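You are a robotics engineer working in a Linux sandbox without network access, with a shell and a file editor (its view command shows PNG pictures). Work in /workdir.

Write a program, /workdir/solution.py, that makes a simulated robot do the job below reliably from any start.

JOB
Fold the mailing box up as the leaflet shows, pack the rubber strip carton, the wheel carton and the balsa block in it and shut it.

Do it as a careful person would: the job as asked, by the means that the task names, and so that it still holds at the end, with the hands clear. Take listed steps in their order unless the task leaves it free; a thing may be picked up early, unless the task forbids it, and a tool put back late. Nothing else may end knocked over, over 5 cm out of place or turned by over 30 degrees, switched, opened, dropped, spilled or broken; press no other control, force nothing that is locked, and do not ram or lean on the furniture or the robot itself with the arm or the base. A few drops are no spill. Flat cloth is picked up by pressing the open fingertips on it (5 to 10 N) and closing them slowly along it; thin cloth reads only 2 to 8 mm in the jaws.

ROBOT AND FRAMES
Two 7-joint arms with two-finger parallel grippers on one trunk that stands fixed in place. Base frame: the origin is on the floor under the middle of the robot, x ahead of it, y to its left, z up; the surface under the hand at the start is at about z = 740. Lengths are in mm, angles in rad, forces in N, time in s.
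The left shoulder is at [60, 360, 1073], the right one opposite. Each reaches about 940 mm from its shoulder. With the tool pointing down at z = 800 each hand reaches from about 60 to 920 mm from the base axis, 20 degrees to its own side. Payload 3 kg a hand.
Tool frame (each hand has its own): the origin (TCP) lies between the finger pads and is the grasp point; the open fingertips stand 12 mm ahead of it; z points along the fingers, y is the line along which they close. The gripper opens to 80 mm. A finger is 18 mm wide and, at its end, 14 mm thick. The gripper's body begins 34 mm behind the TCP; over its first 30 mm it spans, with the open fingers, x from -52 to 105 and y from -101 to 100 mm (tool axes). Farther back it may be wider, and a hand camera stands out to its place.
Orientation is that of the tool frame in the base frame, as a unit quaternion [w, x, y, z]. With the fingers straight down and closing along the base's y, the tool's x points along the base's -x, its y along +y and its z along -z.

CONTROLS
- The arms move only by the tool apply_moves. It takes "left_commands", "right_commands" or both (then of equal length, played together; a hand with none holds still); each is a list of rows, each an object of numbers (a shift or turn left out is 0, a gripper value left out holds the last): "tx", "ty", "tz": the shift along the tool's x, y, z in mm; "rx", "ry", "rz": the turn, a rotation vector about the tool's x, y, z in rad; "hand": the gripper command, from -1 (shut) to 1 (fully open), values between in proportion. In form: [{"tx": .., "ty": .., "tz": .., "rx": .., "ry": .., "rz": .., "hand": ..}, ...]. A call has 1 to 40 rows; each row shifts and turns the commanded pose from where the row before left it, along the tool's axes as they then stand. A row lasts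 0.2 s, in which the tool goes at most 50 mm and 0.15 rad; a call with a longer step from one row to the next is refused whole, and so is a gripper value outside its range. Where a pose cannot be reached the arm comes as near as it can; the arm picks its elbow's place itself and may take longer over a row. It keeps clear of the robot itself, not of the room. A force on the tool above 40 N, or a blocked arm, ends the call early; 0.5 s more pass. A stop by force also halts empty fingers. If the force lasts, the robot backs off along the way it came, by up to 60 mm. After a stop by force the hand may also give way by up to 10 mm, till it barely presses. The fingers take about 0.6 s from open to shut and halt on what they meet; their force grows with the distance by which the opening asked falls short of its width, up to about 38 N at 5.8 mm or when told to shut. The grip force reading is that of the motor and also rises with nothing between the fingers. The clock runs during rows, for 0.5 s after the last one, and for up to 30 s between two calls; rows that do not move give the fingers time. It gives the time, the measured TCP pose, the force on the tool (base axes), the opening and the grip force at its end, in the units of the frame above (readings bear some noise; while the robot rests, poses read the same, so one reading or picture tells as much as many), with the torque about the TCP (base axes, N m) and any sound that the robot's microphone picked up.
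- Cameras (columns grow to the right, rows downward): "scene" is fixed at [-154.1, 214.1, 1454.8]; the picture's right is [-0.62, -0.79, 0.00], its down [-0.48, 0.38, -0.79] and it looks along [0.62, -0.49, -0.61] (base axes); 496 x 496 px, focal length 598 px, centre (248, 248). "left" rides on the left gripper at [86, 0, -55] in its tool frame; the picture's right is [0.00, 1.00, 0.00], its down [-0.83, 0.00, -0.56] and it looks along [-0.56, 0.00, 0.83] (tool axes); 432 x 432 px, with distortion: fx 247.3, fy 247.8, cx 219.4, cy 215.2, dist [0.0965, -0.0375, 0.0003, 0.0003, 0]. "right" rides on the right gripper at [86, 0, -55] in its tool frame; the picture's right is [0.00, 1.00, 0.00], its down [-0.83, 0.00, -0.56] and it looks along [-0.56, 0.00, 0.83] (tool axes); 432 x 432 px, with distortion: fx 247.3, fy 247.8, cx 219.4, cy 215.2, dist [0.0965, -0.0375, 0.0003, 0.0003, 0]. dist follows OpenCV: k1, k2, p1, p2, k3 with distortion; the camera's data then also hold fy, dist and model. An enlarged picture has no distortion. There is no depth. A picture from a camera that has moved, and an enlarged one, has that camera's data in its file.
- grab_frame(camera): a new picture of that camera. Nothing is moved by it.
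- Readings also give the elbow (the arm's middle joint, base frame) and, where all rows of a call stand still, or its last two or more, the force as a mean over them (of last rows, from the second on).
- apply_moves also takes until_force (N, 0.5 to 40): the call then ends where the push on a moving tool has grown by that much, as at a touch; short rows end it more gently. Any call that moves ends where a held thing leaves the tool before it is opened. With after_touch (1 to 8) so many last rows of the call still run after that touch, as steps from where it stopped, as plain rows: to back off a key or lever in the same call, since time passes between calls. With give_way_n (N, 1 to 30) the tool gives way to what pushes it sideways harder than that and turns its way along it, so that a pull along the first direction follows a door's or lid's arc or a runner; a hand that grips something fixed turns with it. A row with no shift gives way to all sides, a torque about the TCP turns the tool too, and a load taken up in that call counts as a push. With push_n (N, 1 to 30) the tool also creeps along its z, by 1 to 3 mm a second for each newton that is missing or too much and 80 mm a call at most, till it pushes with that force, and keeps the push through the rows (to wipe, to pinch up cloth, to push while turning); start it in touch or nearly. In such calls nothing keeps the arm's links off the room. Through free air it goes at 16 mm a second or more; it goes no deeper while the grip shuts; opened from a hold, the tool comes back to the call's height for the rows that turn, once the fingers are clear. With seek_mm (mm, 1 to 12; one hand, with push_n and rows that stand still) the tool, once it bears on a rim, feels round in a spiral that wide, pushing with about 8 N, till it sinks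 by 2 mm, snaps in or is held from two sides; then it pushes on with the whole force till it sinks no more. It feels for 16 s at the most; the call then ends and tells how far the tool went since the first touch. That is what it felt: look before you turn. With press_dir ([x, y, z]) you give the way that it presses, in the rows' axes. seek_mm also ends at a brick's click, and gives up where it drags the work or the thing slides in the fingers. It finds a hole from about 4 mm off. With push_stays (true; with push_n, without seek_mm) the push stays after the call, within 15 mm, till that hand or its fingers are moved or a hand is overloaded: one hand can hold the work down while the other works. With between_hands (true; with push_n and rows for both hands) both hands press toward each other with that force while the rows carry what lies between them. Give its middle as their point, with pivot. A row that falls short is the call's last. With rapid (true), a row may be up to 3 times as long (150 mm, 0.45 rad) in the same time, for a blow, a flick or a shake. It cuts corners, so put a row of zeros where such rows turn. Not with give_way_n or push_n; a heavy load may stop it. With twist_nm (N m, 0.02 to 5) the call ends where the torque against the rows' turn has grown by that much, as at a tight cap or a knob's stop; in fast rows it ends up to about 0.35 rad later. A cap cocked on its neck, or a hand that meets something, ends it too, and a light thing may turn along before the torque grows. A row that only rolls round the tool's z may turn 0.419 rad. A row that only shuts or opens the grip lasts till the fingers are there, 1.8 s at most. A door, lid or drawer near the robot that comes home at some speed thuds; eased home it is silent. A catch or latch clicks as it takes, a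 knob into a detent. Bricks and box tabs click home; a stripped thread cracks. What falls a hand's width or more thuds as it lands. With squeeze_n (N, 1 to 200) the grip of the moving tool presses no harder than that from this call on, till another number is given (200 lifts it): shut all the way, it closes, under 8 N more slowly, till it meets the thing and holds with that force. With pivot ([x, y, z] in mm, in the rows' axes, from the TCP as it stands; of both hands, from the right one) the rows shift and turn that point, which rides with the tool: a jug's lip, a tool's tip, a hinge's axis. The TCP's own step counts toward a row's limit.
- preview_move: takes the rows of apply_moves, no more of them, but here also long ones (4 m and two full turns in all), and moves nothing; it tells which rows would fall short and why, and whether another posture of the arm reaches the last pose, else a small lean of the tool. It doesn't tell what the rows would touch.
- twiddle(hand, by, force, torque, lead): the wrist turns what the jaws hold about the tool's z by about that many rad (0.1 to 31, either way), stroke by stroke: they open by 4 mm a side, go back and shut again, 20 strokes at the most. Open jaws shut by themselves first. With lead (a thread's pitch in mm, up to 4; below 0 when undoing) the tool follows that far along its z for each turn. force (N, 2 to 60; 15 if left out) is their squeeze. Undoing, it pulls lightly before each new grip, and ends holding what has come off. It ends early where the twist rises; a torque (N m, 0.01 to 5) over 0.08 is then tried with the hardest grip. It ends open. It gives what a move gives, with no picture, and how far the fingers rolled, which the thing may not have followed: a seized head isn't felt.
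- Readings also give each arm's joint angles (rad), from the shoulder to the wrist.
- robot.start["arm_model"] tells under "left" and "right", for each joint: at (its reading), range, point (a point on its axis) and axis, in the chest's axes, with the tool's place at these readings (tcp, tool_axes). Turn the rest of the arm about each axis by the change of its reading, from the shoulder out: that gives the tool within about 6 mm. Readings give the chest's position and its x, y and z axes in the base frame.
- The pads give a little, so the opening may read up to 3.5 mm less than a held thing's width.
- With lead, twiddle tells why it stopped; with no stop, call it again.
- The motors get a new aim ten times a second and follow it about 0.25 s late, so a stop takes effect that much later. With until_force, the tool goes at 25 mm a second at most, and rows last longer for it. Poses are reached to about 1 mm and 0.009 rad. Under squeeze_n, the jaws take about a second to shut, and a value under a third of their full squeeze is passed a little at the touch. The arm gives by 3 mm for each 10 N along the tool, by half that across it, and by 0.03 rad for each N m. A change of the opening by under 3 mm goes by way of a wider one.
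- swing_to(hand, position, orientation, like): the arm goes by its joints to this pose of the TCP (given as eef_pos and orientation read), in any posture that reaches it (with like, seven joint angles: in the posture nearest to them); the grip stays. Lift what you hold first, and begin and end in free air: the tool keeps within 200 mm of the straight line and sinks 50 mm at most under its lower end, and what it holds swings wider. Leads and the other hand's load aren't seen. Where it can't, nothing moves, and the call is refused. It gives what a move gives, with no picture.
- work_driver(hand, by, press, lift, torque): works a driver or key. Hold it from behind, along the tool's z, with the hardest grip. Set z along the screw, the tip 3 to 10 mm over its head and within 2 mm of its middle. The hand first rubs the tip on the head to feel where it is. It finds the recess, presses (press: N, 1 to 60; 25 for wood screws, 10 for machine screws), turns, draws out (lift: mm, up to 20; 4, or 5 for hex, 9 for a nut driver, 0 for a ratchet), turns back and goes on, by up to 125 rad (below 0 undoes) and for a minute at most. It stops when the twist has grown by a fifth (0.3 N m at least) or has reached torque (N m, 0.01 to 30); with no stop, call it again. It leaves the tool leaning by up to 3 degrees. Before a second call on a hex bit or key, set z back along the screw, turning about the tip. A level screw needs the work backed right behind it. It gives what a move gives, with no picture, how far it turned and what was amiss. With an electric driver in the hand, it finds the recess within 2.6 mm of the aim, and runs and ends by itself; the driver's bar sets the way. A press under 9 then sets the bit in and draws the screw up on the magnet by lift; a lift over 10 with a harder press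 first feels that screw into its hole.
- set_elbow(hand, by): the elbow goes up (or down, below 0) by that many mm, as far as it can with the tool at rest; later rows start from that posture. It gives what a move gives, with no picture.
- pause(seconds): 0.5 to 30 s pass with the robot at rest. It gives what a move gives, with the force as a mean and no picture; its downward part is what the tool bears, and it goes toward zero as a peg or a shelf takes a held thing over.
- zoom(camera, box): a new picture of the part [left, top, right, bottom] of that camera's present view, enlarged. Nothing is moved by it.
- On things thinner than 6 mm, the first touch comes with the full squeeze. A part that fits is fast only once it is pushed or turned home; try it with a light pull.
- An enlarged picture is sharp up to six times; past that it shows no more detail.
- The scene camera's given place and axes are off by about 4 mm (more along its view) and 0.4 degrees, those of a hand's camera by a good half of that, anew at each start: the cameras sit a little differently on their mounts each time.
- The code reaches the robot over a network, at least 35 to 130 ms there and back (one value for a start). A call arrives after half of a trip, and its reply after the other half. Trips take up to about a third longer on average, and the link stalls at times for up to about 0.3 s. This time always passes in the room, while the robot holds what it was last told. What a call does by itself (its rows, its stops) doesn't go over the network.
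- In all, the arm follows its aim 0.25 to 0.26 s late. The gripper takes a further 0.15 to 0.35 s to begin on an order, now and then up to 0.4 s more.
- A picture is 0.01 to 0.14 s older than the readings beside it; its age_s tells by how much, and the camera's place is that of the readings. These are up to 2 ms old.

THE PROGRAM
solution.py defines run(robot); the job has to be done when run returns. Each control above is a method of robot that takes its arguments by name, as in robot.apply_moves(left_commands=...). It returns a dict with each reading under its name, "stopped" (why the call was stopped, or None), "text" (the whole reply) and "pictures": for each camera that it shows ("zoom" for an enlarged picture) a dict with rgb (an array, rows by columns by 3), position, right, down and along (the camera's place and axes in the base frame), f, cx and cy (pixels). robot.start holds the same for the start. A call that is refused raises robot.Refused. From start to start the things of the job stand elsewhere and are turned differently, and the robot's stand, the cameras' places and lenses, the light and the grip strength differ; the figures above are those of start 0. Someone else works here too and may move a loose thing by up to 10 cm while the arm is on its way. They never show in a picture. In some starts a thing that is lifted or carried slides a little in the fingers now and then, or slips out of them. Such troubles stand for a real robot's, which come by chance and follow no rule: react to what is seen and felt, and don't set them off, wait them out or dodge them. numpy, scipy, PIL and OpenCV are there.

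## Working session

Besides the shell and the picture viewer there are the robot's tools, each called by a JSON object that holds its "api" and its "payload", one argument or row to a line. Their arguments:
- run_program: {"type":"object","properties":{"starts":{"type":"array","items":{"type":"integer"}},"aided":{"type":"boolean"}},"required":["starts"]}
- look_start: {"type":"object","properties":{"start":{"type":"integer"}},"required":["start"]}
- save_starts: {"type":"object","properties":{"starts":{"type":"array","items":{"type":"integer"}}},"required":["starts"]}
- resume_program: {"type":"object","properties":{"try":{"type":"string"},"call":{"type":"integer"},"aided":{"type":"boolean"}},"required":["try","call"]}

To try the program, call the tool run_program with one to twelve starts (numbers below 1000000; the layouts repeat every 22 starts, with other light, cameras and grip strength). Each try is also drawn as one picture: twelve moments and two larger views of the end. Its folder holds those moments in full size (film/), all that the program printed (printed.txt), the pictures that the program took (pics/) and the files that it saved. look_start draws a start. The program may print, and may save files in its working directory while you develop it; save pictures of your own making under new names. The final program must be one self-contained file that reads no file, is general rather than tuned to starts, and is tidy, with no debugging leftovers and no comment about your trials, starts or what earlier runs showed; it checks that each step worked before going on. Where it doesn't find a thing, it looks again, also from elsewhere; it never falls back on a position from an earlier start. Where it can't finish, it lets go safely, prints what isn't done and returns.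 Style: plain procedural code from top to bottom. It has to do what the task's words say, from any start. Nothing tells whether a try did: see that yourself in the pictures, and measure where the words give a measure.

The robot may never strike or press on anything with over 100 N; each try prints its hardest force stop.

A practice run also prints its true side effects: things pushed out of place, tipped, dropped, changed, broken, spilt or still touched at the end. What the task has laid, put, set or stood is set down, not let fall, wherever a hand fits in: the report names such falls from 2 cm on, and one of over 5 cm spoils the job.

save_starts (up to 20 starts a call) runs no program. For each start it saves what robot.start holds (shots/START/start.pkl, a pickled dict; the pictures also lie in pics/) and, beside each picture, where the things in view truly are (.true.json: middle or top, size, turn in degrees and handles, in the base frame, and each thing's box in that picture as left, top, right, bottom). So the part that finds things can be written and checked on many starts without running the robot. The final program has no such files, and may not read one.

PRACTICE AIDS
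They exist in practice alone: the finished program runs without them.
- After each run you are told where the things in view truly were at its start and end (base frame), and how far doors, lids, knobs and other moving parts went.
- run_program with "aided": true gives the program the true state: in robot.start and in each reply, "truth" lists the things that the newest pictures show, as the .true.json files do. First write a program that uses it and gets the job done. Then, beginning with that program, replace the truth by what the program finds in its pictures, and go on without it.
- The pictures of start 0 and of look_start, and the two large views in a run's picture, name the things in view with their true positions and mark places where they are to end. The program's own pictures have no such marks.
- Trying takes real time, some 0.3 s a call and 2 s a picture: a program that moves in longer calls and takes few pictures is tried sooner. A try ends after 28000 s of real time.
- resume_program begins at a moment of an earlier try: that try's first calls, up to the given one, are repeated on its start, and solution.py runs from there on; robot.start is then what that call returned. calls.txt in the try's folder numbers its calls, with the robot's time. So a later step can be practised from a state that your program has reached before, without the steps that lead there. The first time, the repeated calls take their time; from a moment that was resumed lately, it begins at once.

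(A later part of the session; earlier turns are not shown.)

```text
truly, at the start (base frame, mm): mailing box middle [481.0, 175.0, 741.0], turned -1.0 degrees; rubber strip carton middle [535.0, -67.0, 754.0], turned -123.0 degrees; mailing box inside top [481.0, 177.0, 743.0], turned -1.0 degrees; wheel carton middle [304.0, -21.0, 753.0], turned 163.0 degrees; balsa block middle [542.0, -167.0, 752.0], turned 14.0 degrees; mailing box right lid wing middle [594.0, 374.0, 741.0], turned to 0.0 degrees (shut 90.0, open 0.0); mailing box right back ear middle [602.0, 274.0, 741.0], turned to 0.0 degrees (shut 90.0, open 0.0); mailing box lid middle [485.0, 374.0, 741.0], turned to 0.0 degrees (shut 90.0, open 0.0); mailing box back wall middle [483.0, 277.0, 741.0], turned to -0.0 degrees (shut 90.0, open 0.0); mailing box lid flap middle [486.0, 466.0, 741.0], turned to 0.0 degrees (shut 90.0, open 0.0); mailing box right side middle [600.0, 173.0, 741.0], turned to 0.0 degrees (shut 90.0, open 0.0); box leaflet middle [778.0, 156.0, 873.0], turned -82.0 degrees; mailing box left lid wing middle [376.0, 379.0, 741.0], turned to 0.0 degrees (shut 90.0, open 0.0); mailing box left back ear middle [364.0, 279.0, 741.0], turned to 0.0 degrees (shut 90.0, open 0.0); mailing box left side middle [361.0, 178.0, 741.0], turned to 0.0 degrees (shut 90.0, open 0.0); mailing box right front ear middle [597.0, 69.0, 741.0], turned to -0.0 degrees (shut 90.0, open 0.0)
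truly, at the end (base frame, mm): mailing box inside top [422.0, -24.0, 743.0], turned -18.0 degrees; propeller unit middle [561.0, 650.0, 771.0], turned -90.0 degrees; dust cover middle [387.0, -512.0, 760.0], its own corners [[469.0, -440.0, 743.0], [496.0, -522.0, 741.0], [281.0, -551.0, 743.0], [407.0, -434.0, 741.0]], 25% lying open; thumb nut middle [625.0, 622.0, 751.0], turned 90.0 degrees; wing pylon middle [625.0, 678.0, 756.0], turned -90.0 degrees; fuselage middle [643.0, 800.0, 797.0], turned -90.0 degrees; wing strut middle [687.0, 650.0, 775.0], turned -90.0 degrees; tail fin middle [692.0, 614.0, 770.0], turned -90.0 degrees
truly, parts that move: mailing box right lid wing turns from 90 (shut) to 0 (open) degrees: 0 at the start, 0 to 165 on the way, 97.5 at the end; mailing box right back ear turns from 90 (shut) to 0 (open) degrees: 0 at the start, -23 to 159.8 on the way, 89.4 at the end; mailing box lid turns from 90 (shut) to 0 (open) degrees: 0 at the start, -0.2 to 94.6 on the way, 94.6 at the end; mailing box back wall turns from 90 (shut) to 0 (open) degrees: -0 at the start, -0.5 to 87.4 on the way, 87.3 at the end; mailing box lid flap turns from 90 (shut) to 0 (open) degrees: 0 at the start, 0 to 106.9 on the way, 85.1 at the end; mailing box right side turns from 90 (shut) to 0 (open) degrees: 0 at the start, 0 to 144.3 on the way, 89.6 at the end; mailing box left lid wing turns from 90 (shut) to 0 (open) degrees: 0 at the start, 0 to 162.7 on the way, 96.2 at the end; mailing box left back ear turns from 90 (shut) to 0 (open) degrees: 0 at the start, -20.3 to 160.6 on the way, 89.4 at the end
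The box is packed and shut.

start 166: the program ran to its end; ended at 964 s after 540 calls; force stops 1, the hardest at 40 N; side effects: none; picture: runs/092_start166/film.png
truly, at the start (base frame, mm): mailing box middle [489.0, -255.0, 741.0], turned 20.0 degrees; rubber strip carton middle [512.0, -609.0, 754.0], turned 177.0 degrees; mailing box inside top [488.0, -254.0, 743.0], turned 20.0 degrees; wheel carton middle [618.0, -506.0, 753.0], turned 86.0 degrees; balsa block middle [342.0, -562.0, 752.0], turned -109.0 degrees; mailing box right lid wing middle [522.0, -29.0, 741.0], turned to 0.0 degrees (shut 90.0, open 0.0); mailing box lid middle [420.0, -69.0, 741.0], turned to 0.0 degrees (shut 90.0, open 0.0); mailing box lid flap middle [388.0, 17.0, 741.0], turned to 0.0 degrees (shut 90.0, open 0.0); mailing box left front ear middle [413.0, -394.0, 741.0], turned to -0.0 degrees (shut 90.0, open 0.0); mailing box right back ear middle [565.0, -119.0, 741.0], turned to 0.0 degrees (shut 90.0, open 0.0); mailing box inner wall middle [542.0, -399.0, 741.0], turned to 0.0 degrees (shut 90.0, open 0.0); mailing box back wall middle [454.0, -160.0, 741.0], turned to -0.0 degrees (shut 90.0, open 0.0); mailing box wall top middle [533.0, -375.0, 741.0], turned to -0.0 degrees (shut 90.0, open 0.0); mailing box front wall middle [524.0, -351.0, 741.0], turned to -0.0 degrees (shut 90.0, open 0.0); mailing box left lid wing middle [317.0, -104.0, 741.0], turned to 0.0 degrees (shut 90.0, open 0.0); propeller unit middle [561.0, 200.0, 771.0], turned -90.0 degrees
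truly, at the end (base frame, mm): mailing box inside top [441.0, -272.0, 743.0], turned 2.0 degrees; polishing cloth middle [393.0, -761.0, 754.0], its own corners [[282.0, -688.0, 755.0], [308.0, -775.0, 741.0], [508.0, -782.0, 741.0], [452.0, -673.0, 741.0]], 38% lying open; mailing box wall top middle [444.0, -350.0, 787.0], turned to 80.8 degrees (shut 90.0, open 0.0); mailing box front wall middle [444.0, -353.0, 764.0], turned to 89.4 degrees (shut 90.0, open 0.0); mailing box inner wall middle [444.0, -346.0, 765.0], turned to 98.2 degrees (shut 90.0, open 0.0); mailing box lid flap middle [443.0, -342.0, 763.0], turned to 85.1 degrees (shut 90.0, open 0.0); fuselage middle [643.0, 350.0, 797.0], turned -90.0 degrees
truly, parts that move: mailing box right lid wing turns from 90 (shut) to 0 (open) degrees: 0 at the start, 0 to 165.4 on the way, 96.7 at the end; mailing box lid turns from 90 (shut) to 0 (open) degrees: 0 at the start, -0.2 to 94.6 on the way, 94.6 at the end; mailing box lid flap turns from 90 (shut) to 0 (open) degrees: 0 at the start, 0 to 108.4 on the way, 85.1 at the end; mailing box left front ear turns from 90 (shut) to 0 (open) degrees: -0 at the start, -0.2 to 147.6 on the way, 89.6 at the end; mailing box right back ear turns from 90 (shut) to 0 (open) degrees: 0 at the start, -11.9 to 159 on the way, 89.6 at the end; mailing box inner wall turns from 90 (shut) to 0 (open) degrees: 0 at the start, -1.5 to 109.4 on the way, 98.2 at the end; mailing box back wall turns from 90 (shut) to 0 (open) degrees: -0 at the start, -0.3 to 87.4 on the way, 87.4 at the end; mailing box wall top turns from 90 (shut) to 0 (open) degrees: -0 at the start, -0 to 98.1 on the way, 80.8 at the end
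fold up the left side: the left side slips off the fingers
crease the flap: the left hand did not get through: stopped in row 4 (left hand): the force on the tool passed its limit at 40 N (the readings are from after the stop); the commanded pose is now the measured one
The box is packed and shut.

start 167: the program ran to its end; ended at 939 s after 484 calls; force stops 0; side effects: none; picture: runs/092_start167/film.png
truly, at the start (base frame, mm): mailing box middle [544.0, 217.0, 741.0], turned 75.0 degrees; rubber strip carton middle [865.0, 116.0, 754.0], turned 153.0 degrees; mailing box inside top [543.0, 217.0, 743.0], turned 75.0 degrees; wheel carton middle [782.0, 15.0, 753.0], turned 27.0 degrees; balsa block middle [706.0, -98.0, 752.0], turned 28.0 degrees; mailing box right lid wing middle [378.0, 374.0, 741.0], turned to 0.0 degrees (shut 90.0, open 0.0); mailing box right back ear middle [477.0, 358.0, 741.0], turned to 0.0 degrees (shut 90.0, open 0.0); mailing box back wall middle [446.0, 243.0, 741.0], turned to -0.0 degrees (shut 90.0, open 0.0); mailing box lid middle [353.0, 268.0, 741.0], turned to -0.0 degrees (shut 90.0, open 0.0); mailing box right side middle [575.0, 332.0, 741.0], turned to 0.0 degrees (shut 90.0, open 0.0); mailing box lid flap middle [264.0, 291.0, 741.0], turned to 0.0 degrees (shut 90.0, open 0.0); mailing box left lid wing middle [322.0, 163.0, 741.0], turned to 0.0 degrees (shut 90.0, open 0.0); mailing box left back ear middle [416.0, 128.0, 741.0], turned to 0.0 degrees (shut 90.0, open 0.0); mailing box left side middle [514.0, 102.0, 741.0], turned to 0.0 degrees (shut 90.0, open 0.0); mailing box left front ear middle [615.0, 75.0, 741.0], turned to -0.0 degrees (shut 90.0, open 0.0); mailing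 box right front ear middle [676.0, 305.0, 741.0], turned to -0.0 degrees (shut 90.0, open 0.0)
truly, at the end (base frame, mm): mailing box middle [592.0, 56.0, 741.0], turned 39.0 degrees; mailing box inside top [591.0, 58.0, 743.0], turned 39.0 degrees; tail fin middle [444.0, 676.0, 770.0], turned -45.0 degrees; wing strut middle [415.0, 698.0, 775.0], turned -45.0 degrees; propeller unit middle [326.0, 609.0, 771.0], turned -45.0 degrees; wing strut middle [390.0, 723.0, 775.0], turned -45.0 degrees; thumb nut middle [391.0, 634.0, 751.0], turned 135.0 degrees; wing pylon middle [351.0, 674.0, 756.0], turned -45.0 degrees; fuselage middle [278.0, 773.0, 797.0], turned -45.0 degrees
truly, parts that move: mailing box right lid wing turns from 90 (shut) to 0 (open) degrees: 0 at the start, 0 to 163.8 on the way, 96.8 at the end; mailing box right back ear turns from 90 (shut) to 0 (open) degrees: 0 at the start, -17.8 to 158.8 on the way, 89.4 at the end; mailing box back wall turns from 90 (shut) to 0 (open) degrees: -0 at the start, -0.4 to 87.6 on the way, 87.3 at the end; mailing box lid turns from 90 (shut) to 0 (open) degrees: -0 at the start, -0.2 to 94.6 on the way, 94.6 at the end; mailing box right side turns from 90 (shut) to 0 (open) degrees: 0 at the start, 0 to 142.4 on the way, 90 at the end; mailing box lid flap turns from 90 (shut) to 0 (open) degrees: 0 at the start, 0 to 100.6 on the way, 84.7 at the end; mailing box left lid wing turns from 90 (shut) to 0 (open) degrees: 0 at the start, 0 to 163 on the way, 96.2 at the end; mailing box left back ear turns from 90 (shut) to 0 (open) degrees: 0 at the start, -13.3 to 159.8 on the way, 89.4 at the end
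fold in the right front ear: the box is not where it was
The box is packed and shut.

start 168: the program ran to its end; ended at 950 s after 523 calls; force stops 0; side effects: none; picture: runs/092_start168/film.png
truly, at the start (base frame, mm): mailing box middle [584.0, 175.0, 741.0], turned 35.0 degrees; rubber strip carton middle [860.0, 87.0, 754.0], turned 169.0 degrees; mailing box inside top [583.0, 176.0, 743.0], turned 35.0 degrees; wheel carton middle [805.0, -58.0, 753.0], turned -33.0 degrees; balsa block middle [741.0, -143.0, 752.0], turned -84.0 degrees; mailing box back wall middle [525.0, 258.0, 741.0], turned to -0.0 degrees (shut 90.0, open 0.0); mailing box left back ear middle [429.0, 188.0, 741.0], turned to 0.0 degrees (shut 90.0, open 0.0); mailing box lid middle [470.0, 336.0, 741.0], turned to 0.0 degrees (shut 90.0, open 0.0); mailing box left side middle [487.0, 106.0, 741.0], turned to 0.0 degrees (shut 90.0, open 0.0); mailing box right back ear middle [623.0, 326.0, 741.0], turned to 0.0 degrees (shut 90.0, open 0.0); mailing box left lid wing middle [379.0, 276.0, 741.0], turned to 0.0 degrees (shut 90.0, open 0.0); mailing box right side middle [681.0, 243.0, 741.0], turned to 0.0 degrees (shut 90.0, open 0.0); mailing box right lid wing middle [557.0, 402.0, 741.0], turned to 0.0 degrees (shut 90.0, open 0.0); mailing box left front ear middle [547.0, 21.0, 741.0], turned to -0.0 degrees (shut 90.0, open 0.0); mailing box front wall middle [643.0, 91.0, 741.0], turned to -0.0 degrees (shut 90.0, open 0.0); mailing box lid flap middle [416.0, 412.0, 741.0], turned to 0.0 degrees (shut 90.0, open 0.0)
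truly, at the end (base frame, mm): mailing box inside top [577.0, 73.0, 743.0], turned 39.0 degrees; tail fin middle [444.0, 676.0, 770.0], turned -45.0 degrees; wing strut middle [415.0, 698.0, 775.0], turned -45.0 degrees; propeller unit middle [326.0, 609.0, 771.0], turned -45.0 degrees; wing strut middle [390.0, 723.0, 775.0], turned -45.0 degrees; thumb nut middle [391.0, 634.0, 751.0], turned 135.0 degrees; wing pylon middle [351.0, 674.0, 756.0], turned -45.0 degrees; fuselage middle [278.0, 773.0, 797.0], turned -45.0 degrees
truly, parts that move: mailing box back wall turns from 90 (shut) to 0 (open) degrees: -0 at the start, -0.5 to 87.8 on the way, 87.3 at the end; mailing box left back ear turns from 90 (shut) to 0 (open) degrees: 0 at the start, -13.3 to 159.9 on the way, 89.4 at the end; mailing box lid turns from 90 (shut) to 0 (open) degrees: 0 at the start, -0.2 to 94.6 on the way, 94.6 at the end; mailing box left side turns from 90 (shut) to 0 (open) degrees: 0 at the start, 0 to 140.8 on the way, 89.5 at the end; mailing box right back ear turns from 90 (shut) to 0 (open) degrees: 0 at the start, -12 to 157.2 on the way, 89.4 at the end; mailing box left lid wing turns from 90 (shut) to 0 (open) degrees: 0 at the start, 0 to 165.3 on the way, 97.6 at the end; mailing box right side turns from 90 (shut) to 0 (open) degrees: 0 at the start, 0 to 140.2 on the way, 89.8 at the end; mailing box right lid wing turns from 90 (shut) to 0 (open) degrees: 0 at the start, 0 to 165.9 on the way, 98.1 at the end
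fold in the left back ear: no safe way for the arms
fold in the left back ear: no safe way for the arms
pack the balsa block: the right hand did not get through: stopped in row 8 (right hand): the held thing left the tool; the commanded pose is now the measured one
The box is packed and shut.

start 169: the program ran to its end; ended at 943 s after 485 calls; force stops 0; side effects: none; picture: runs/092_start169/film.png
truly, at the start (base frame, mm): mailing box middle [576.0, 118.0, 741.0], turned 67.0 degrees; rubber strip carton middle [838.0, -14.0, 754.0], turned 171.0 degrees; mailing box inside top [574.0, 118.0, 743.0], turned 67.0 degrees; wheel carton middle [832.0, 123.0, 753.0], turned -59.0 degrees; balsa block middle [661.0, -175.0, 752.0], turned -10.0 degrees; mailing box right back ear middle [530.0, 267.0, 741.0], turned to 0.0 degrees (shut 90.0, open 0.0); mailing box right lid wing middle [434.0, 297.0, 741.0], turned to 0.0 degrees (shut 90.0, open 0.0); mailing box back wall middle [482.0, 158.0, 741.0], turned to -0.0 degrees (shut 90.0, open 0.0); mailing box lid middle [394.0, 196.0, 741.0], turned to 0.0 degrees (shut 90.0, open 0.0); mailing box right side middle [623.0, 227.0, 741.0], turned to 0.0 degrees (shut 90.0, open 0.0); mailing box lid flap middle [309.0, 232.0, 741.0], turned to 0.0 degrees (shut 90.0, open 0.0); mailing box left side middle [529.0, 8.0, 741.0], turned to 0.0 degrees (shut 90.0, open 0.0); mailing box left front ear middle [625.0, -33.0, 741.0], turned to -0.0 degrees (shut 90.0, open 0.0); mailing box left lid wing middle [348.0, 96.0, 741.0], turned to 0.0 degrees (shut 90.0, open 0.0); mailing box left back ear middle [436.0, 48.0, 741.0], turned to 0.0 degrees (shut 90.0, open 0.0); mailing box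 right front ear middle [718.0, 186.0, 741.0], turned to -0.0 degrees (shut 90.0, open 0.0)
truly, at the end (base frame, mm): mailing box middle [606.0, -15.0, 741.0], turned 29.0 degrees; mailing box inside top [605.0, -13.0, 743.0], turned 29.0 degrees; wing strut middle [415.0, 627.0, 775.0], turned -45.0 degrees; tail fin middle [444.0, 605.0, 770.0], turned -45.0 degrees; wing strut middle [390.0, 653.0, 775.0], turned -45.0 degrees; thumb nut middle [391.0, 564.0, 751.0], turned 135.0 degrees; propeller unit middle [326.0, 538.0, 771.0], turned -45.0 degrees; wing pylon middle [351.0, 603.0, 756.0], turned -45.0 degrees; fuselage middle [278.0, 703.0, 797.0], turned -45.0 degrees
truly, parts that move: mailing box right back ear turns from 90 (shut) to 0 (open) degrees: 0 at the start, -16.6 to 157.5 on the way, 89.4 at the end; mailing box right lid wing turns from 90 (shut) to 0 (open) degrees: 0 at the start, 0 to 169.2 on the way, 100.2 at the end; mailing box back wall turns from 90 (shut) to 0 (open) degrees: -0 at the start, -0.5 to 87.4 on the way, 87.4 at the end; mailing box lid turns from 90 (shut) to 0 (open) degrees: 0 at the start, -0.2 to 95.2 on the way, 95.2 at the end; mailing box right side turns from 90 (shut) to 0 (open) degrees: 0 at the start, 0 to 142 on the way, 89.9 at the end; mailing box lid flap turns from 90 (shut) to 0 (open) degrees: 0 at the start, 0 to 100 on the way, 84.5 at the end; mailing box left side turns from 90 (shut) to 0 (open) degrees: 0 at the start, 0 to 141.9 on the way, 89.7 at the end; mailing box left front ear turns from 90 (shut) to 0 (open) degrees: -0 at the start, -16.7 to 147.1 on the way, 89.6 at the end
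The box is packed and shut.

start 170: the program ran to its end; ended at 983 s after 495 calls; force stops 0; side effects: none; picture: runs/092_start170/film.png
truly, at the start (base frame, mm): mailing box middle [522.0, 160.0, 741.0], turned 37.0 degrees; rubber strip carton middle [836.0, 184.0, 754.0], turned -172.0 degrees; mailing box inside top [521.0, 162.0, 743.0], turned 37.0 degrees; wheel carton middle [767.0, 80.0, 753.0], turned -11.0 degrees; balsa block middle [729.0, -65.0, 752.0], turned -156.0 degrees; mailing box back wall middle [460.0, 241.0, 741.0], turned to -0.0 degrees (shut 90.0, open 0.0); mailing box right back ear middle [555.0, 313.0, 741.0], turned to 0.0 degrees (shut 90.0, open 0.0); mailing box lid middle [401.0, 318.0, 741.0], turned to 0.0 degrees (shut 90.0, open 0.0); mailing box right lid wing middle [486.0, 386.0, 741.0], turned to 0.0 degrees (shut 90.0, open 0.0); mailing box right side middle [617.0, 233.0, 741.0], turned to 0.0 degrees (shut 90.0, open 0.0); mailing box left back ear middle [366.0, 168.0, 741.0], turned to 0.0 degrees (shut 90.0, open 0.0); mailing box left lid wing middle [313.0, 254.0, 741.0], turned to 0.0 degrees (shut 90.0, open 0.0); mailing box lid flap middle [345.0, 391.0, 741.0], turned to 0.0 degrees (shut 90.0, open 0.0); mailing box left side middle [427.0, 88.0, 741.0], turned to 0.0 degrees (shut 90.0, open 0.0); mailing box front wall middle [584.0, 79.0, 741.0], turned to -0.0 degrees (shut 90.0, open 0.0); mailing box right front ear middle [680.0, 150.0, 741.0], turned to -0.0 degrees (shut 90.0, open 0.0)
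truly, at the end (base frame, mm): mailing box middle [593.0, 57.0, 741.0], turned 38.0 degrees; mailing box inside top [592.0, 59.0, 743.0], turned 38.0 degrees; tail fin middle [444.0, 676.0, 770.0], turned -45.0 degrees; wing strut middle [415.0, 698.0, 775.0], turned -45.0 degrees; propeller unit middle [326.0, 609.0, 771.0], turned -45.0 degrees; wing strut middle [390.0, 723.0, 775.0], turned -45.0 degrees; thumb nut middle [391.0, 634.0, 751.0], turned 135.0 degrees; wing pylon middle [351.0, 674.0, 756.0], turned -45.0 degrees; fuselage middle [278.0, 773.0, 797.0], turned -45.0 degrees; box leaflet middle [738.0, 488.0, 873.0], turned -27.0 degrees
truly, parts that move: mailing box back wall turns from 90 (shut) to 0 (open) degrees: -0 at the start, -0.1 to 87.4 on the way, 87.4 at the end; mailing box right back ear turns from 90 (shut) to 0 (open) degrees: 0 at the start, -17.7 to 157.2 on the way, 89.4 at the end; mailing box lid turns from 90 (shut) to 0 (open) degrees: 0 at the start, -0.2 to 95.2 on the way, 95.2 at the end; mailing box right lid wing turns from 90 (shut) to 0 (open) degrees: 0 at the start, 0 to 165.4 on the way, 97.8 at the end; mailing box right side turns from 90 (shut) to 0 (open) degrees: 0 at the start, 0 to 142.4 on the way, 89.6 at the end; mailing box left back ear turns from 90 (shut) to 0 (open) degrees: 0 at the start, -20.2 to 162 on the way, 89.4 at the end; mailing box left lid wing turns from 90 (shut) to 0 (open) degrees: 0 at the start, 0 to 164.7 on the way, 97.3 at the end; mailing box lid flap turns from 90 (shut) to 0 (open) degrees: 0 at the start, 0 to 101.8 on the way, 84.5 at the end
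fold in the right front ear: the box is not where it was
pack the wheel carton: the fingers met something beside the wheel carton
The box is packed and shut.

start 171: the program ran to its end; ended at 949 s after 496 calls; force stops 0; side effects: none; picture: runs/092_start171/film.png
truly, at the start (base frame, mm): mailing box middle [615.0, 152.0, 741.0], turned 84.0 degrees; rubber strip carton middle [898.0, 109.0, 754.0], turned 123.0 degrees; mailing box inside top [613.0, 152.0, 743.0], turned 84.0 degrees; wheel carton middle [690.0, -63.0, 753.0], turned -153.0 degrees; balsa block middle [818.0, -98.0, 752.0], turned -44.0 degrees; mailing box right back ear middle [528.0, 281.0, 741.0], turned to 0.0 degrees (shut 90.0, open 0.0); mailing box right lid wing middle [427.0, 283.0, 741.0], turned to 0.0 degrees (shut 90.0, open 0.0); mailing box back wall middle [514.0, 163.0, 741.0], turned to -0.0 degrees (shut 90.0, open 0.0); mailing box lid middle [418.0, 174.0, 741.0], turned to 0.0 degrees (shut 90.0, open 0.0); mailing box right side middle [628.0, 271.0, 741.0], turned to 0.0 degrees (shut 90.0, open 0.0); mailing box lid flap middle [326.0, 184.0, 741.0], turned to 0.0 degrees (shut 90.0, open 0.0); mailing box left lid wing middle [403.0, 66.0, 741.0], turned to 0.0 degrees (shut 90.0, open 0.0); mailing box left back ear middle [501.0, 45.0, 741.0], turned to 0.0 degrees (shut 90.0, open 0.0); mailing box left side middle [602.0, 34.0, 741.0], turned to 0.0 degrees (shut 90.0, open 0.0); mailing box right front ear middle [732.0, 259.0, 741.0], turned to -0.0 degrees (shut 90.0, open 0.0); mailing box front wall middle [716.0, 141.0, 741.0], turned to -0.0 degrees (shut 90.0, open 0.0)
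truly, at the end (base frame, mm): mailing box inside top [607.0, -14.0, 743.0], turned 29.0 degrees; wing strut middle [415.0, 627.0, 775.0], turned -45.0 degrees; tail fin middle [444.0, 605.0, 770.0], turned -45.0 degrees; wing strut middle [390.0, 653.0, 775.0], turned -45.0 degrees; propeller unit middle [326.0, 538.0, 771.0], turned -45.0 degrees; thumb nut middle [391.0, 564.0, 751.0], turned 135.0 degrees; wing pylon middle [351.0, 603.0, 756.0], turned -45.0 degrees; fuselage middle [278.0, 703.0, 797.0], turned -45.0 degrees
truly, parts that move: mailing box right back ear turns from 90 (shut) to 0 (open) degrees: 0 at the start, -19.7 to 159.5 on the way, 89.4 at the end; mailing box right lid wing turns from 90 (shut) to 0 (open) degrees: 0 at the start, 0 to 165.9 on the way, 98.2 at the end; mailing box back wall turns from 90 (shut) to 0 (open) degrees: -0 at the start, -0.1 to 87.4 on the way, 87.3 at the end; mailing box lid turns from 90 (shut) to 0 (open) degrees: 0 at the start, -0.2 to 94.6 on the way, 94.6 at the end; mailing box right side turns from 90 (shut) to 0 (open) degrees: 0 at the start, 0 to 143.1 on the way, 89.9 at the end; mailing box lid flap turns from 90 (shut) to 0 (open) degrees: 0 at the start, 0 to 100.4 on the way, 85 at the end; mailing box left lid wing turns from 90 (shut) to 0 (open) degrees: 0 at the start, 0 to 164.1 on the way, 97 at the end; mailing box left back ear turns from 90 (shut) to 0 (open) degrees: 0 at the start, -17.1 to 162.8 on the way, 89.4 at the end
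The box is packed and shut.

start 172: the program ran to its end; ended at 851 s after 435 calls; force stops 0; side effects: none; picture: runs/092_start172/film.png
truly, at the start (base frame, mm): mailing box middle [481.0, -321.0, 741.0], turned -12.0 degrees; rubber strip carton middle [644.0, -500.0, 754.0], turned 96.0 degrees; mailing box inside top [481.0, -319.0, 743.0], turned -12.0 degrees; wheel carton middle [350.0, -562.0, 753.0], turned -170.0 degrees; balsa block middle [571.0, -578.0, 752.0], turned 75.0 degrees; mailing box lid flap middle [543.0, -37.0, 741.0], turned to 0.0 degrees (shut 90.0, open 0.0); mailing box right lid wing middle [631.0, -148.0, 741.0], turned to 0.0 degrees (shut 90.0, open 0.0); mailing box lid middle [524.0, -127.0, 741.0], turned to 0.0 degrees (shut 90.0, open 0.0); mailing box inner wall middle [448.0, -471.0, 741.0], turned to 0.0 degrees (shut 90.0, open 0.0); mailing box right back ear middle [619.0, -248.0, 741.0], turned to 0.0 degrees (shut 90.0, open 0.0); tail fin middle [742.0, 164.0, 770.0], turned -90.0 degrees; mailing box wall top middle [454.0, -446.0, 741.0], turned to -0.0 degrees (shut 90.0, open 0.0); mailing box left front ear middle [343.0, -397.0, 741.0], turned to -0.0 degrees (shut 90.0, open 0.0); thumb nut middle [675.0, 172.0, 751.0], turned 90.0 degrees; mailing box front wall middle [459.0, -421.0, 741.0], turned to -0.0 degrees (shut 90.0, open 0.0); mailing box back wall middle [503.0, -222.0, 741.0], turned to -0.0 degrees (shut 90.0, open 0.0)
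truly, at the end (base frame, mm): mailing box middle [464.0, -266.0, 741.0], turned 0.0 degrees; mailing box inside top [464.0, -264.0, 743.0], turned 0.0 degrees; polishing cloth middle [443.0, -761.0, 754.0], its own corners [[332.0, -688.0, 755.0], [358.0, -775.0, 741.0], [558.0, -782.0, 741.0], [502.0, -673.0, 741.0]], 38% lying open; mailing box wall top middle [464.0, -342.0, 787.0], turned to 81.1 degrees (shut 90.0, open 0.0); mailing box front wall middle [464.0, -345.0, 764.0], turned to 89.4 degrees (shut 90.0, open 0.0); mailing box inner wall middle [464.0, -338.0, 765.0], turned to 97.8 degrees (shut 90.0, open 0.0); mailing box lid flap middle [464.0, -334.0, 762.0], turned to 84.5 degrees (shut 90.0, open 0.0)
truly, parts that move: mailing box lid flap turns from 90 (shut) to 0 (open) degrees: 0 at the start, 0 to 102.1 on the way, 84.5 at the end; mailing box right lid wing turns from 90 (shut) to 0 (open) degrees: 0 at the start, 0 to 165.3 on the way, 97.7 at the end; mailing box lid turns from 90 (shut) to 0 (open) degrees: 0 at the start, -0.2 to 95.2 on the way, 95.2 at the end; mailing box inner wall turns from 90 (shut) to 0 (open) degrees: 0 at the start, -1.5 to 110.6 on the way, 97.8 at the end; mailing box right back ear turns from 90 (shut) to 0 (open) degrees: 0 at the start, -13.9 to 159.7 on the way, 89.6 at the end; mailing box wall top turns from 90 (shut) to 0 (open) degrees: -0 at the start, -0 to 97.9 on the way, 81.1 at the end; mailing box left front ear turns from 90 (shut) to 0 (open) degrees: -0 at the start, -14.6 to 151.7 on the way, 89.6 at the end; mailing box front wall turns from 90 (shut) to 0 (open) degrees: -0 at the start, -0 to 90.7 on the way, 89.4 at the end
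The box is packed and shut.

start 173: the program ran to its end; ended at 972 s after 512 calls; force stops 0; side effects: none; picture: runs/092_start173/film.png
truly, at the start (base frame, mm): mailing box middle [595.0, 86.0, 741.0], turned 78.0 degrees; rubber strip carton middle [860.0, 123.0, 754.0], turned 51.0 degrees; mailing box inside top [594.0, 86.0, 743.0], turned 78.0 degrees; wheel carton middle [892.0, -113.0, 753.0], turned -139.0 degrees; balsa block middle [807.0, -181.0, 752.0], turned 24.0 degrees; mailing box right back ear middle [522.0, 224.0, 741.0], turned to 0.0 degrees (shut 90.0, open 0.0); mailing box right lid wing middle [422.0, 235.0, 741.0], turned to 0.0 degrees (shut 90.0, open 0.0); mailing box right side middle [621.0, 203.0, 741.0], turned to 0.0 degrees (shut 90.0, open 0.0); mailing box back wall middle [496.0, 108.0, 741.0], turned to -0.0 degrees (shut 90.0, open 0.0); mailing box left side middle [570.0, -30.0, 741.0], turned to 0.0 degrees (shut 90.0, open 0.0); mailing box left front ear middle [672.0, -52.0, 741.0], turned to -0.0 degrees (shut 90.0, open 0.0); mailing box lid middle [402.0, 128.0, 741.0], turned to -0.0 degrees (shut 90.0, open 0.0); mailing box left back ear middle [471.0, -9.0, 741.0], turned to 0.0 degrees (shut 90.0, open 0.0); mailing box right front ear middle [722.0, 180.0, 741.0], turned to -0.0 degrees (shut 90.0, open 0.0); mailing box lid flap middle [312.0, 148.0, 741.0], turned to 0.0 degrees (shut 90.0, open 0.0); mailing box front wall middle [695.0, 65.0, 741.0], turned to -0.0 degrees (shut 90.0, open 0.0)
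truly, at the end (base frame, mm): mailing box inside top [595.0, 6.0, 743.0], turned 29.0 degrees; wing strut middle [450.0, 592.0, 775.0], turned -45.0 degrees; wing strut middle [425.0, 617.0, 775.0], turned -45.0 degrees; tail fin middle [480.0, 570.0, 770.0], turned -45.0 degrees; fuselage middle [314.0, 667.0, 797.0], turned -45.0 degrees; wing pylon middle [387.0, 568.0, 756.0], turned -45.0 degrees; propeller unit middle [361.0, 503.0, 771.0], turned -45.0 degrees; thumb nut middle [426.0, 528.0, 751.0], turned 135.0 degrees
truly, parts that move: mailing box right back ear turns from 90 (shut) to 0 (open) degrees: 0 at the start, -20 to 160 on the way, 89.6 at the end; mailing box right lid wing turns from 90 (shut) to 0 (open) degrees: 0 at the start, 0 to 165.2 on the way, 97.4 at the end; mailing box right side turns from 90 (shut) to 0 (open) degrees: 0 at the start, 0 to 143.2 on the way, 89.7 at the end; mailing box back wall turns from 90 (shut) to 0 (open) degrees: -0 at the start, -0.6 to 87.4 on the way, 87.4 at the end; mailing box left side turns from 90 (shut) to 0 (open) degrees: 0 at the start, 0 to 142.6 on the way, 89.8 at the end; mailing box left front ear turns from 90 (shut) to 0 (open) degrees: -0 at the start, -18.4 to 151 on the way, 89.6 at the end; mailing box lid turns from 90 (shut) to 0 (open) degrees: -0 at the start, -0.2 to 95.2 on the way, 95.2 at the end; mailing box left back ear turns from 90 (shut) to 0 (open) degrees: 0 at the start, -18.3 to 160.6 on the way, 89.4 at the end
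pack the rubber strip carton: the left hand did not get through: stopped in row 10 (left hand): the held thing left the tool; the commanded pose is now the measured one
The box is packed and shut.
```

```bash
cd /workdir; cat sheet.py sheet2.py; python3 sheet.py 092; ls sheet_092*; python3 sheet2.py sheet_092_hand.png runs/092_start1*; cmp solution.py solution_092.py && echo same
```

```text
import sys, glob, os
from PIL import Image, ImageDraw
run = sys.argv[1]
dirs = sorted(glob.glob(f'runs/{run}_start*'))
W = 330
for part in range(0, len(dirs), 6):
    sub = dirs[part:part+6]
    sheet = Image.new('RGB', (W*4, W*3))
    for i, d in enumerate(sub):
        film = sorted(glob.glob(d + '/film/*.png'))
        for j, f in enumerate((film[-3], film[-1])):
            im = Image.open(f).convert('RGB').resize((W, W), Image.LANCZOS)
            ImageDraw.Draw(im).text((4, 4), d.split('start')[1] + ' ' + os.path.basename(f), fill=(255, 0, 0))
            sheet.paste(im, (((i % 2) * 2 + j) * W, (i // 2) * W))
    sheet.save(f'sheet_{run}_{part//6}.png')
import sys, glob, os
from PIL import Image, ImageDraw
W = 220
dirs = sys.argv[2:]
sheet = Image.new('RGB', (W*7, W*2*len(dirs)))
for i, d in enumerate(dirs):
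    pics = [p for p in sorted(glob.glob(f'runs/{d}/pics/*.png')) if 'scene' not in p][-14:]
    for j, f in enumerate(pics):
        im = Image.open(f).convert('RGB').resize((W, W), Image.LANCZOS)
        ImageDraw.Draw(im).text((4, 4), d[-3:] + ' ' + os.path.basename(f), fill=(255, 0, 0))
        sheet.paste(im, ((j % 7) * W, (2 * i + j // 7) * W))
sheet.save(sys.argv[1])
sheet_092_0.png
sheet_092_1.png
same
```

```bash
cd /workdir; python3 sheet2.py sheet_092_hand.png 092_start164 092_start168 092_start173; ls runs/092_start168/film; cat src/m_lid.py | head -60
```

```text
00_0s.png
01_40s.png
02_79s.png
03_120s.png
04_171s.png
05_248s.png
06_310s.png
07_430s.png
08_594s.png
09_735s.png
10_815s.png
11_950s.png


# ---------------------------------------------------------------- the lid

def on_lid(back, slope, along):
    """A point (y, z) of the lid's outer face, with the back wall at an angle and the lid at a slope to the table."""
    return vec(79, 1.5) + 45 * heading(back)[:2] + along * heading(slope)[:2] + 1.5 * heading(slope - 90)[:2]


def on_flap(slope, flap):
    """The point of the flap's outer face at which it is pushed, with the back wall against its ears."""
    crease = vec(82, 46.5) + 148 * heading(slope)[:2]
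    return crease + 29 * heading(slope + flap)[:2] + 1.5 * heading(slope + flap - 90)[:2]


def finger_pose(option, y, z, lean):
    """An open hand that leans away from the box, with the near corners of its fingertips at a point (y, z)."""
    away = option["away"]
    rotation = turn(heading(180), away * lean) @ option["rotation"]
    return tips_at(vec(option["at"], y + away * 9 * cos(lean), z - 9 * sin(lean)), rotation)


def round_crease(work, ways):
    """Finger poses round the lid's crease, each given by its distance from it, its angle and the hand's lean."""
    return [finger_pose(work, 124 + far * cos(angle), 1.5 + far * sin(angle), lean) for far, angle, lean in ways]


def lid_options():
    """One hand works the lid with one finger, the rest of it beside the box; the other hand is at the front wall."""
    works = [dict(at=125 * sx, away=1, pair=sx, rotation=tool(camera)) for sx in SIDES for camera in (90, -90)]
    holds = [dict(at=25 * sx, away=-1, pair=sx, rotation=tool(-90)) for sx in SIDES]
    work_ways = ((305, HOVER, 0), (305, 21, 0), (230, 110, 0), (155, 150, 0), (300, 55, 25), (215, 90, 25),
                 (124, 122, 25), (126, 9, 25), (20, 53, 25))
    hold_ways = (-110, HOVER, 40), (-80.5, 39, 40), (-116, 105, 15), (-57, 88, 15), (-63, 55, 15)
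    for options, ways in ((works, work_ways), (holds, hold_ways)):
        for option in options:
            option.update(poses=[finger_pose(option, *way) for way in ways], spare=list(PANELS))
    return works, holds


def raise_lid(work):
    """Lifts the lid by its flap, gets behind it, swings it upright and then raises the back wall by their crease."""
    hand = work["hand"]
    move(hand, [finger_pose(work, 305, 21, 0)], grip=80)
    move(hand, round_crease(work, [(166, 7.3, 0), (153, 9.5, 0)]), step=6, rest=2)
    S["angles"]["lid"] = max(S["angles"]["lid"], 25.0)
    move(hand, round_crease(work, [(152, angle, 0) for angle in (15, 25, 35, 45, 55, 65, 78)]), step=12, rest=3)
    move(hand, round_crease(work, [(156, 60, 0), (170, 40, 0), (200, 25, 15), (190, 16, 25)]), step=25)
    upright = (125, 18, 25), (125, 30, 25), (125, 45, 25), (124, 60, 25), (123, 75, 25), (122, 89, 25)
    move(hand, round_crease(work, upright), step=12, rest=3)
    move(hand, [finger_pose(work, y, z, 25) for y, z in ((123, 70), (126, 30), (130, 9.5))], step=15)
    bite = 0                                    # the finger lifts the crease by friction, so it has to bear on it
    for y in np.arange(126, 112, -2.5):
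        move(hand, [finger_pose(work, y, 9.5, 25)], step=3, rest=3)
        if force_on(hand)[1] > 4:
            bite = 126 - y
            break
    S["angles"].update({"back wall": 50.0, "lid": 45.0})
    arc = (8, 86, 1), (20, 86, 1), (35, 88, 0.9), (50, 98, 0.7), (65, 113, 0.5), (82, 130, 0.4)
    points = [on_lid(back, slope, 8) - [share * bite, 0] for back, slope, share in arc]
```

View /workdir/sheet_092_0.png

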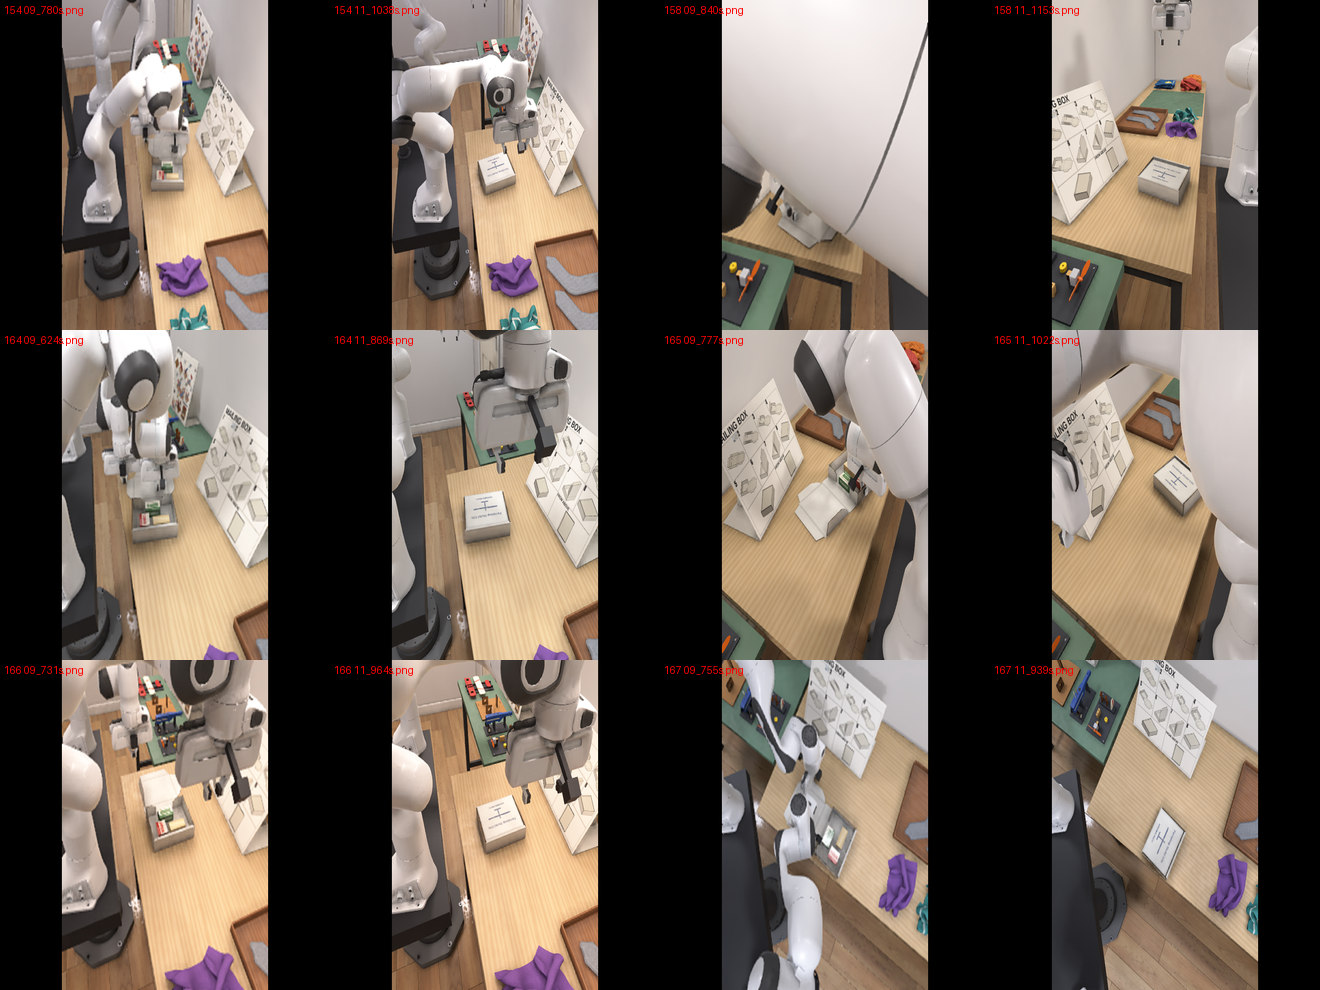

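View /workdir/sheet_092_1.png

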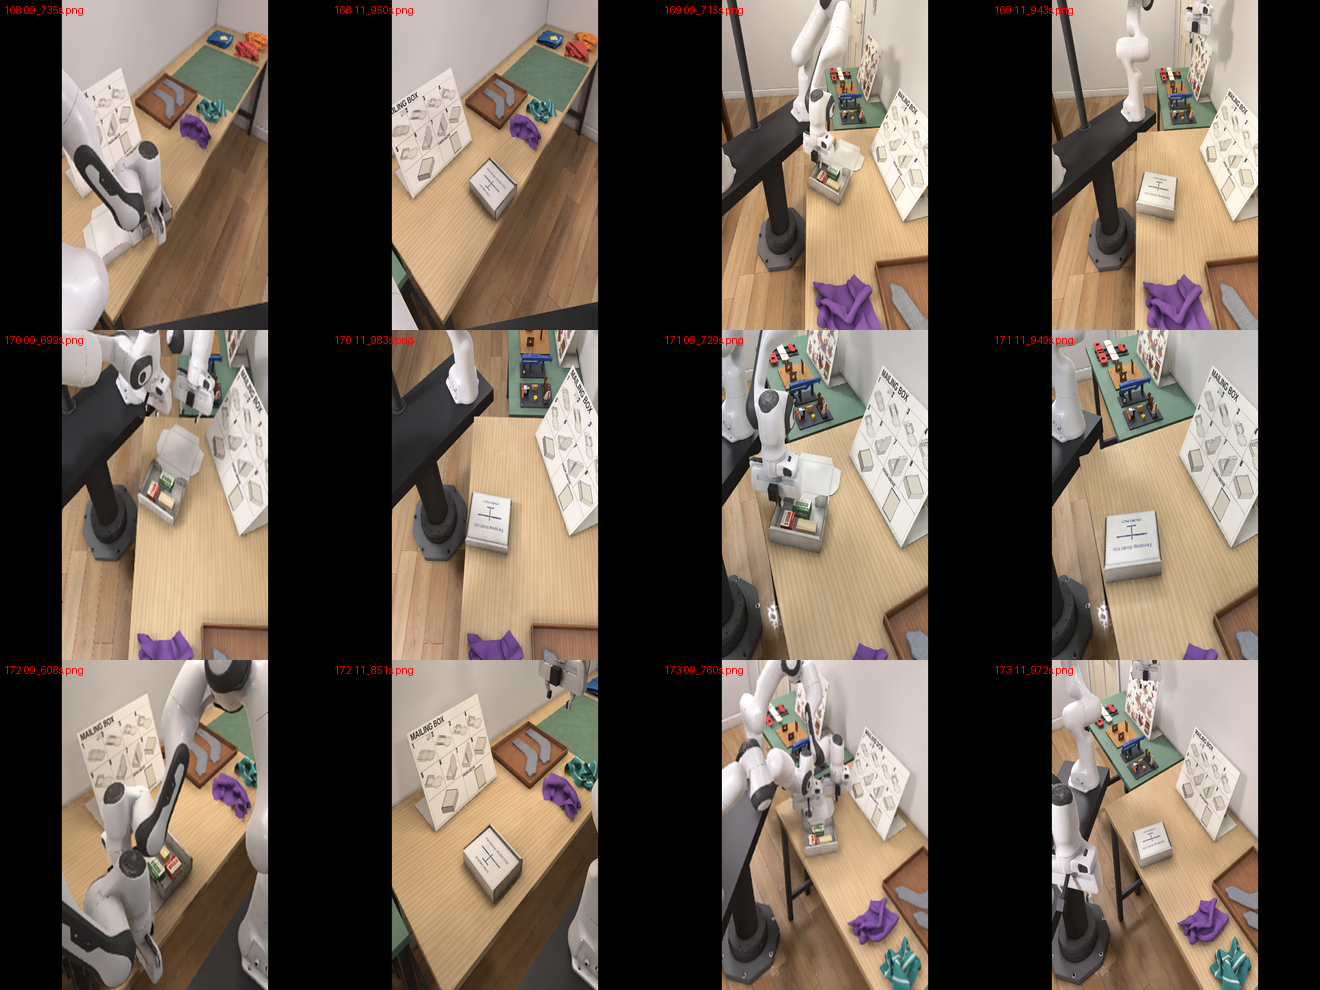

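View /workdir/sheet_092_hand.png

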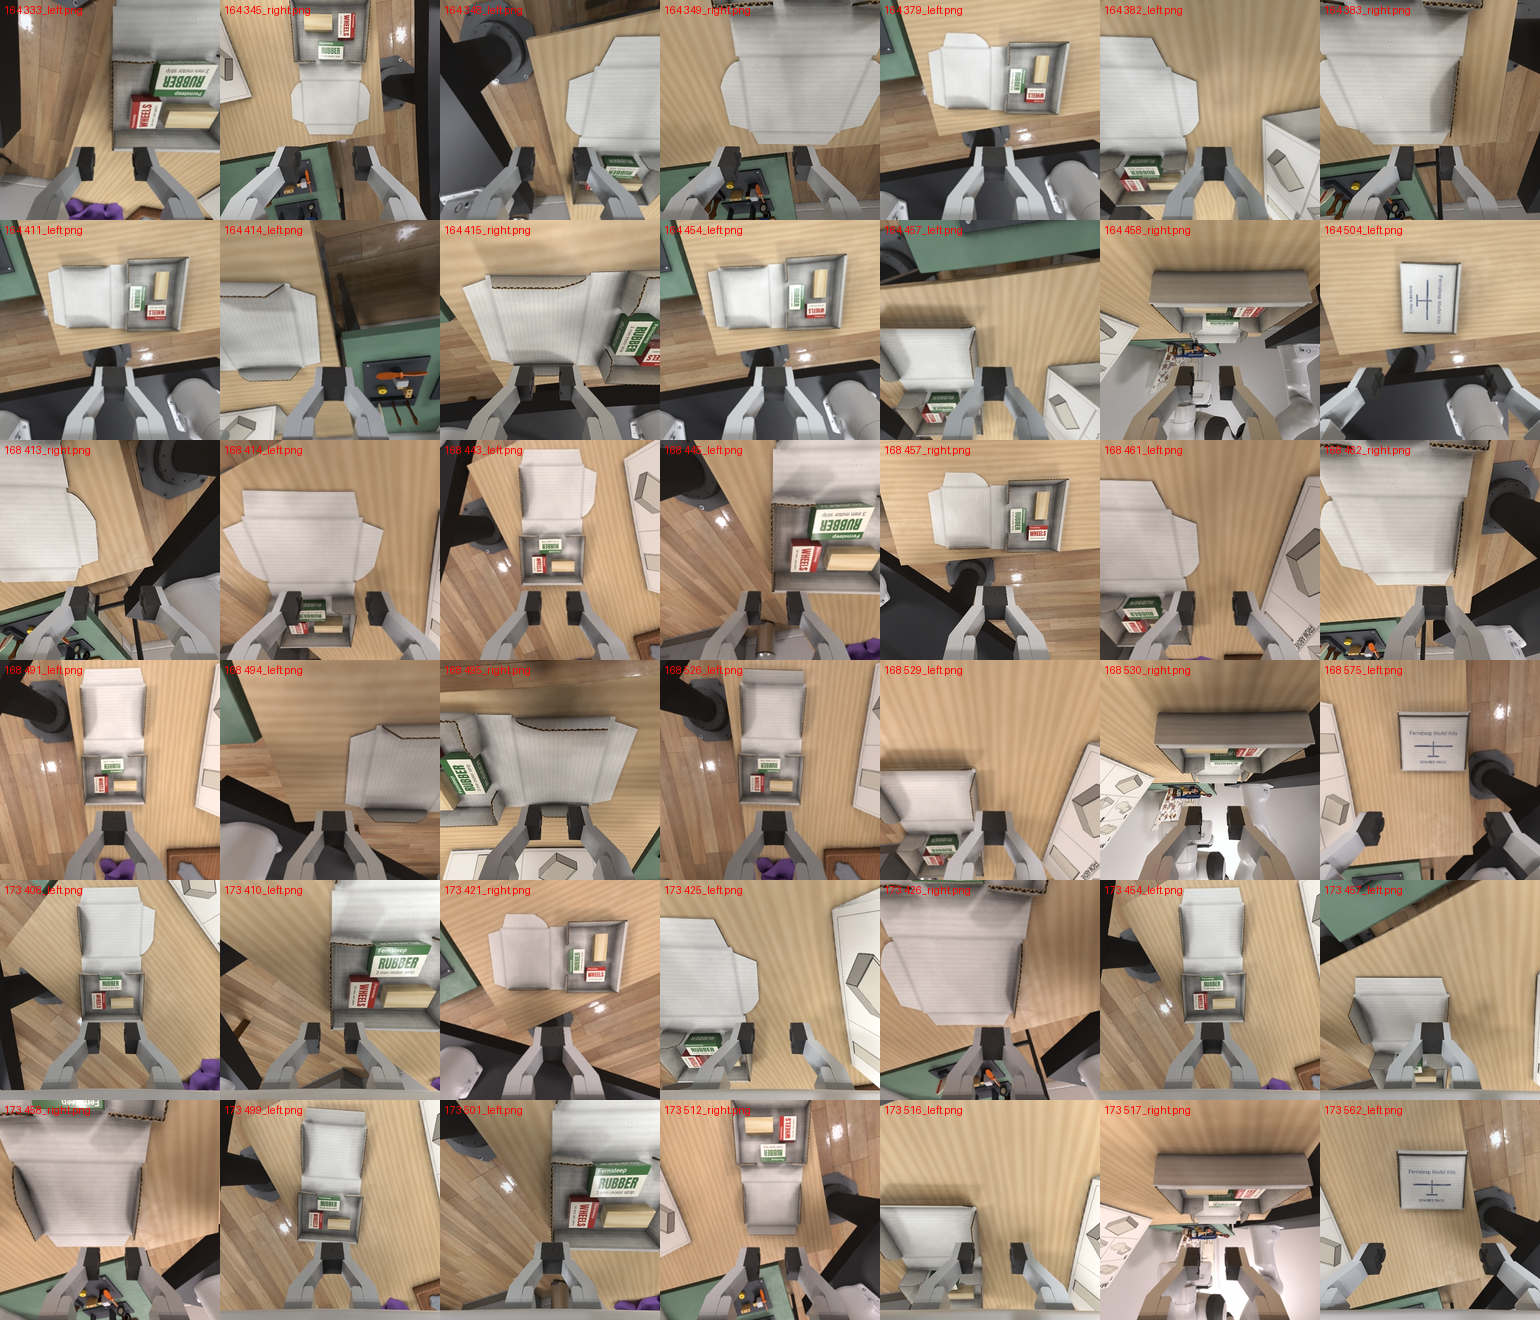

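```bash
cd /workdir; python3 sheet2.py sheet_092_hand2.png 092_start158 092_start165 092_start172; grep -nE "open\(|pickle|truth|\.save|imwrite|^import|^from" solution.py
```

```text
7:import heapq
9:import cv2
10:import numpy as np
11:from scipy.optimize import least_squares
12:from scipy.spatial.transform import Rotation
```

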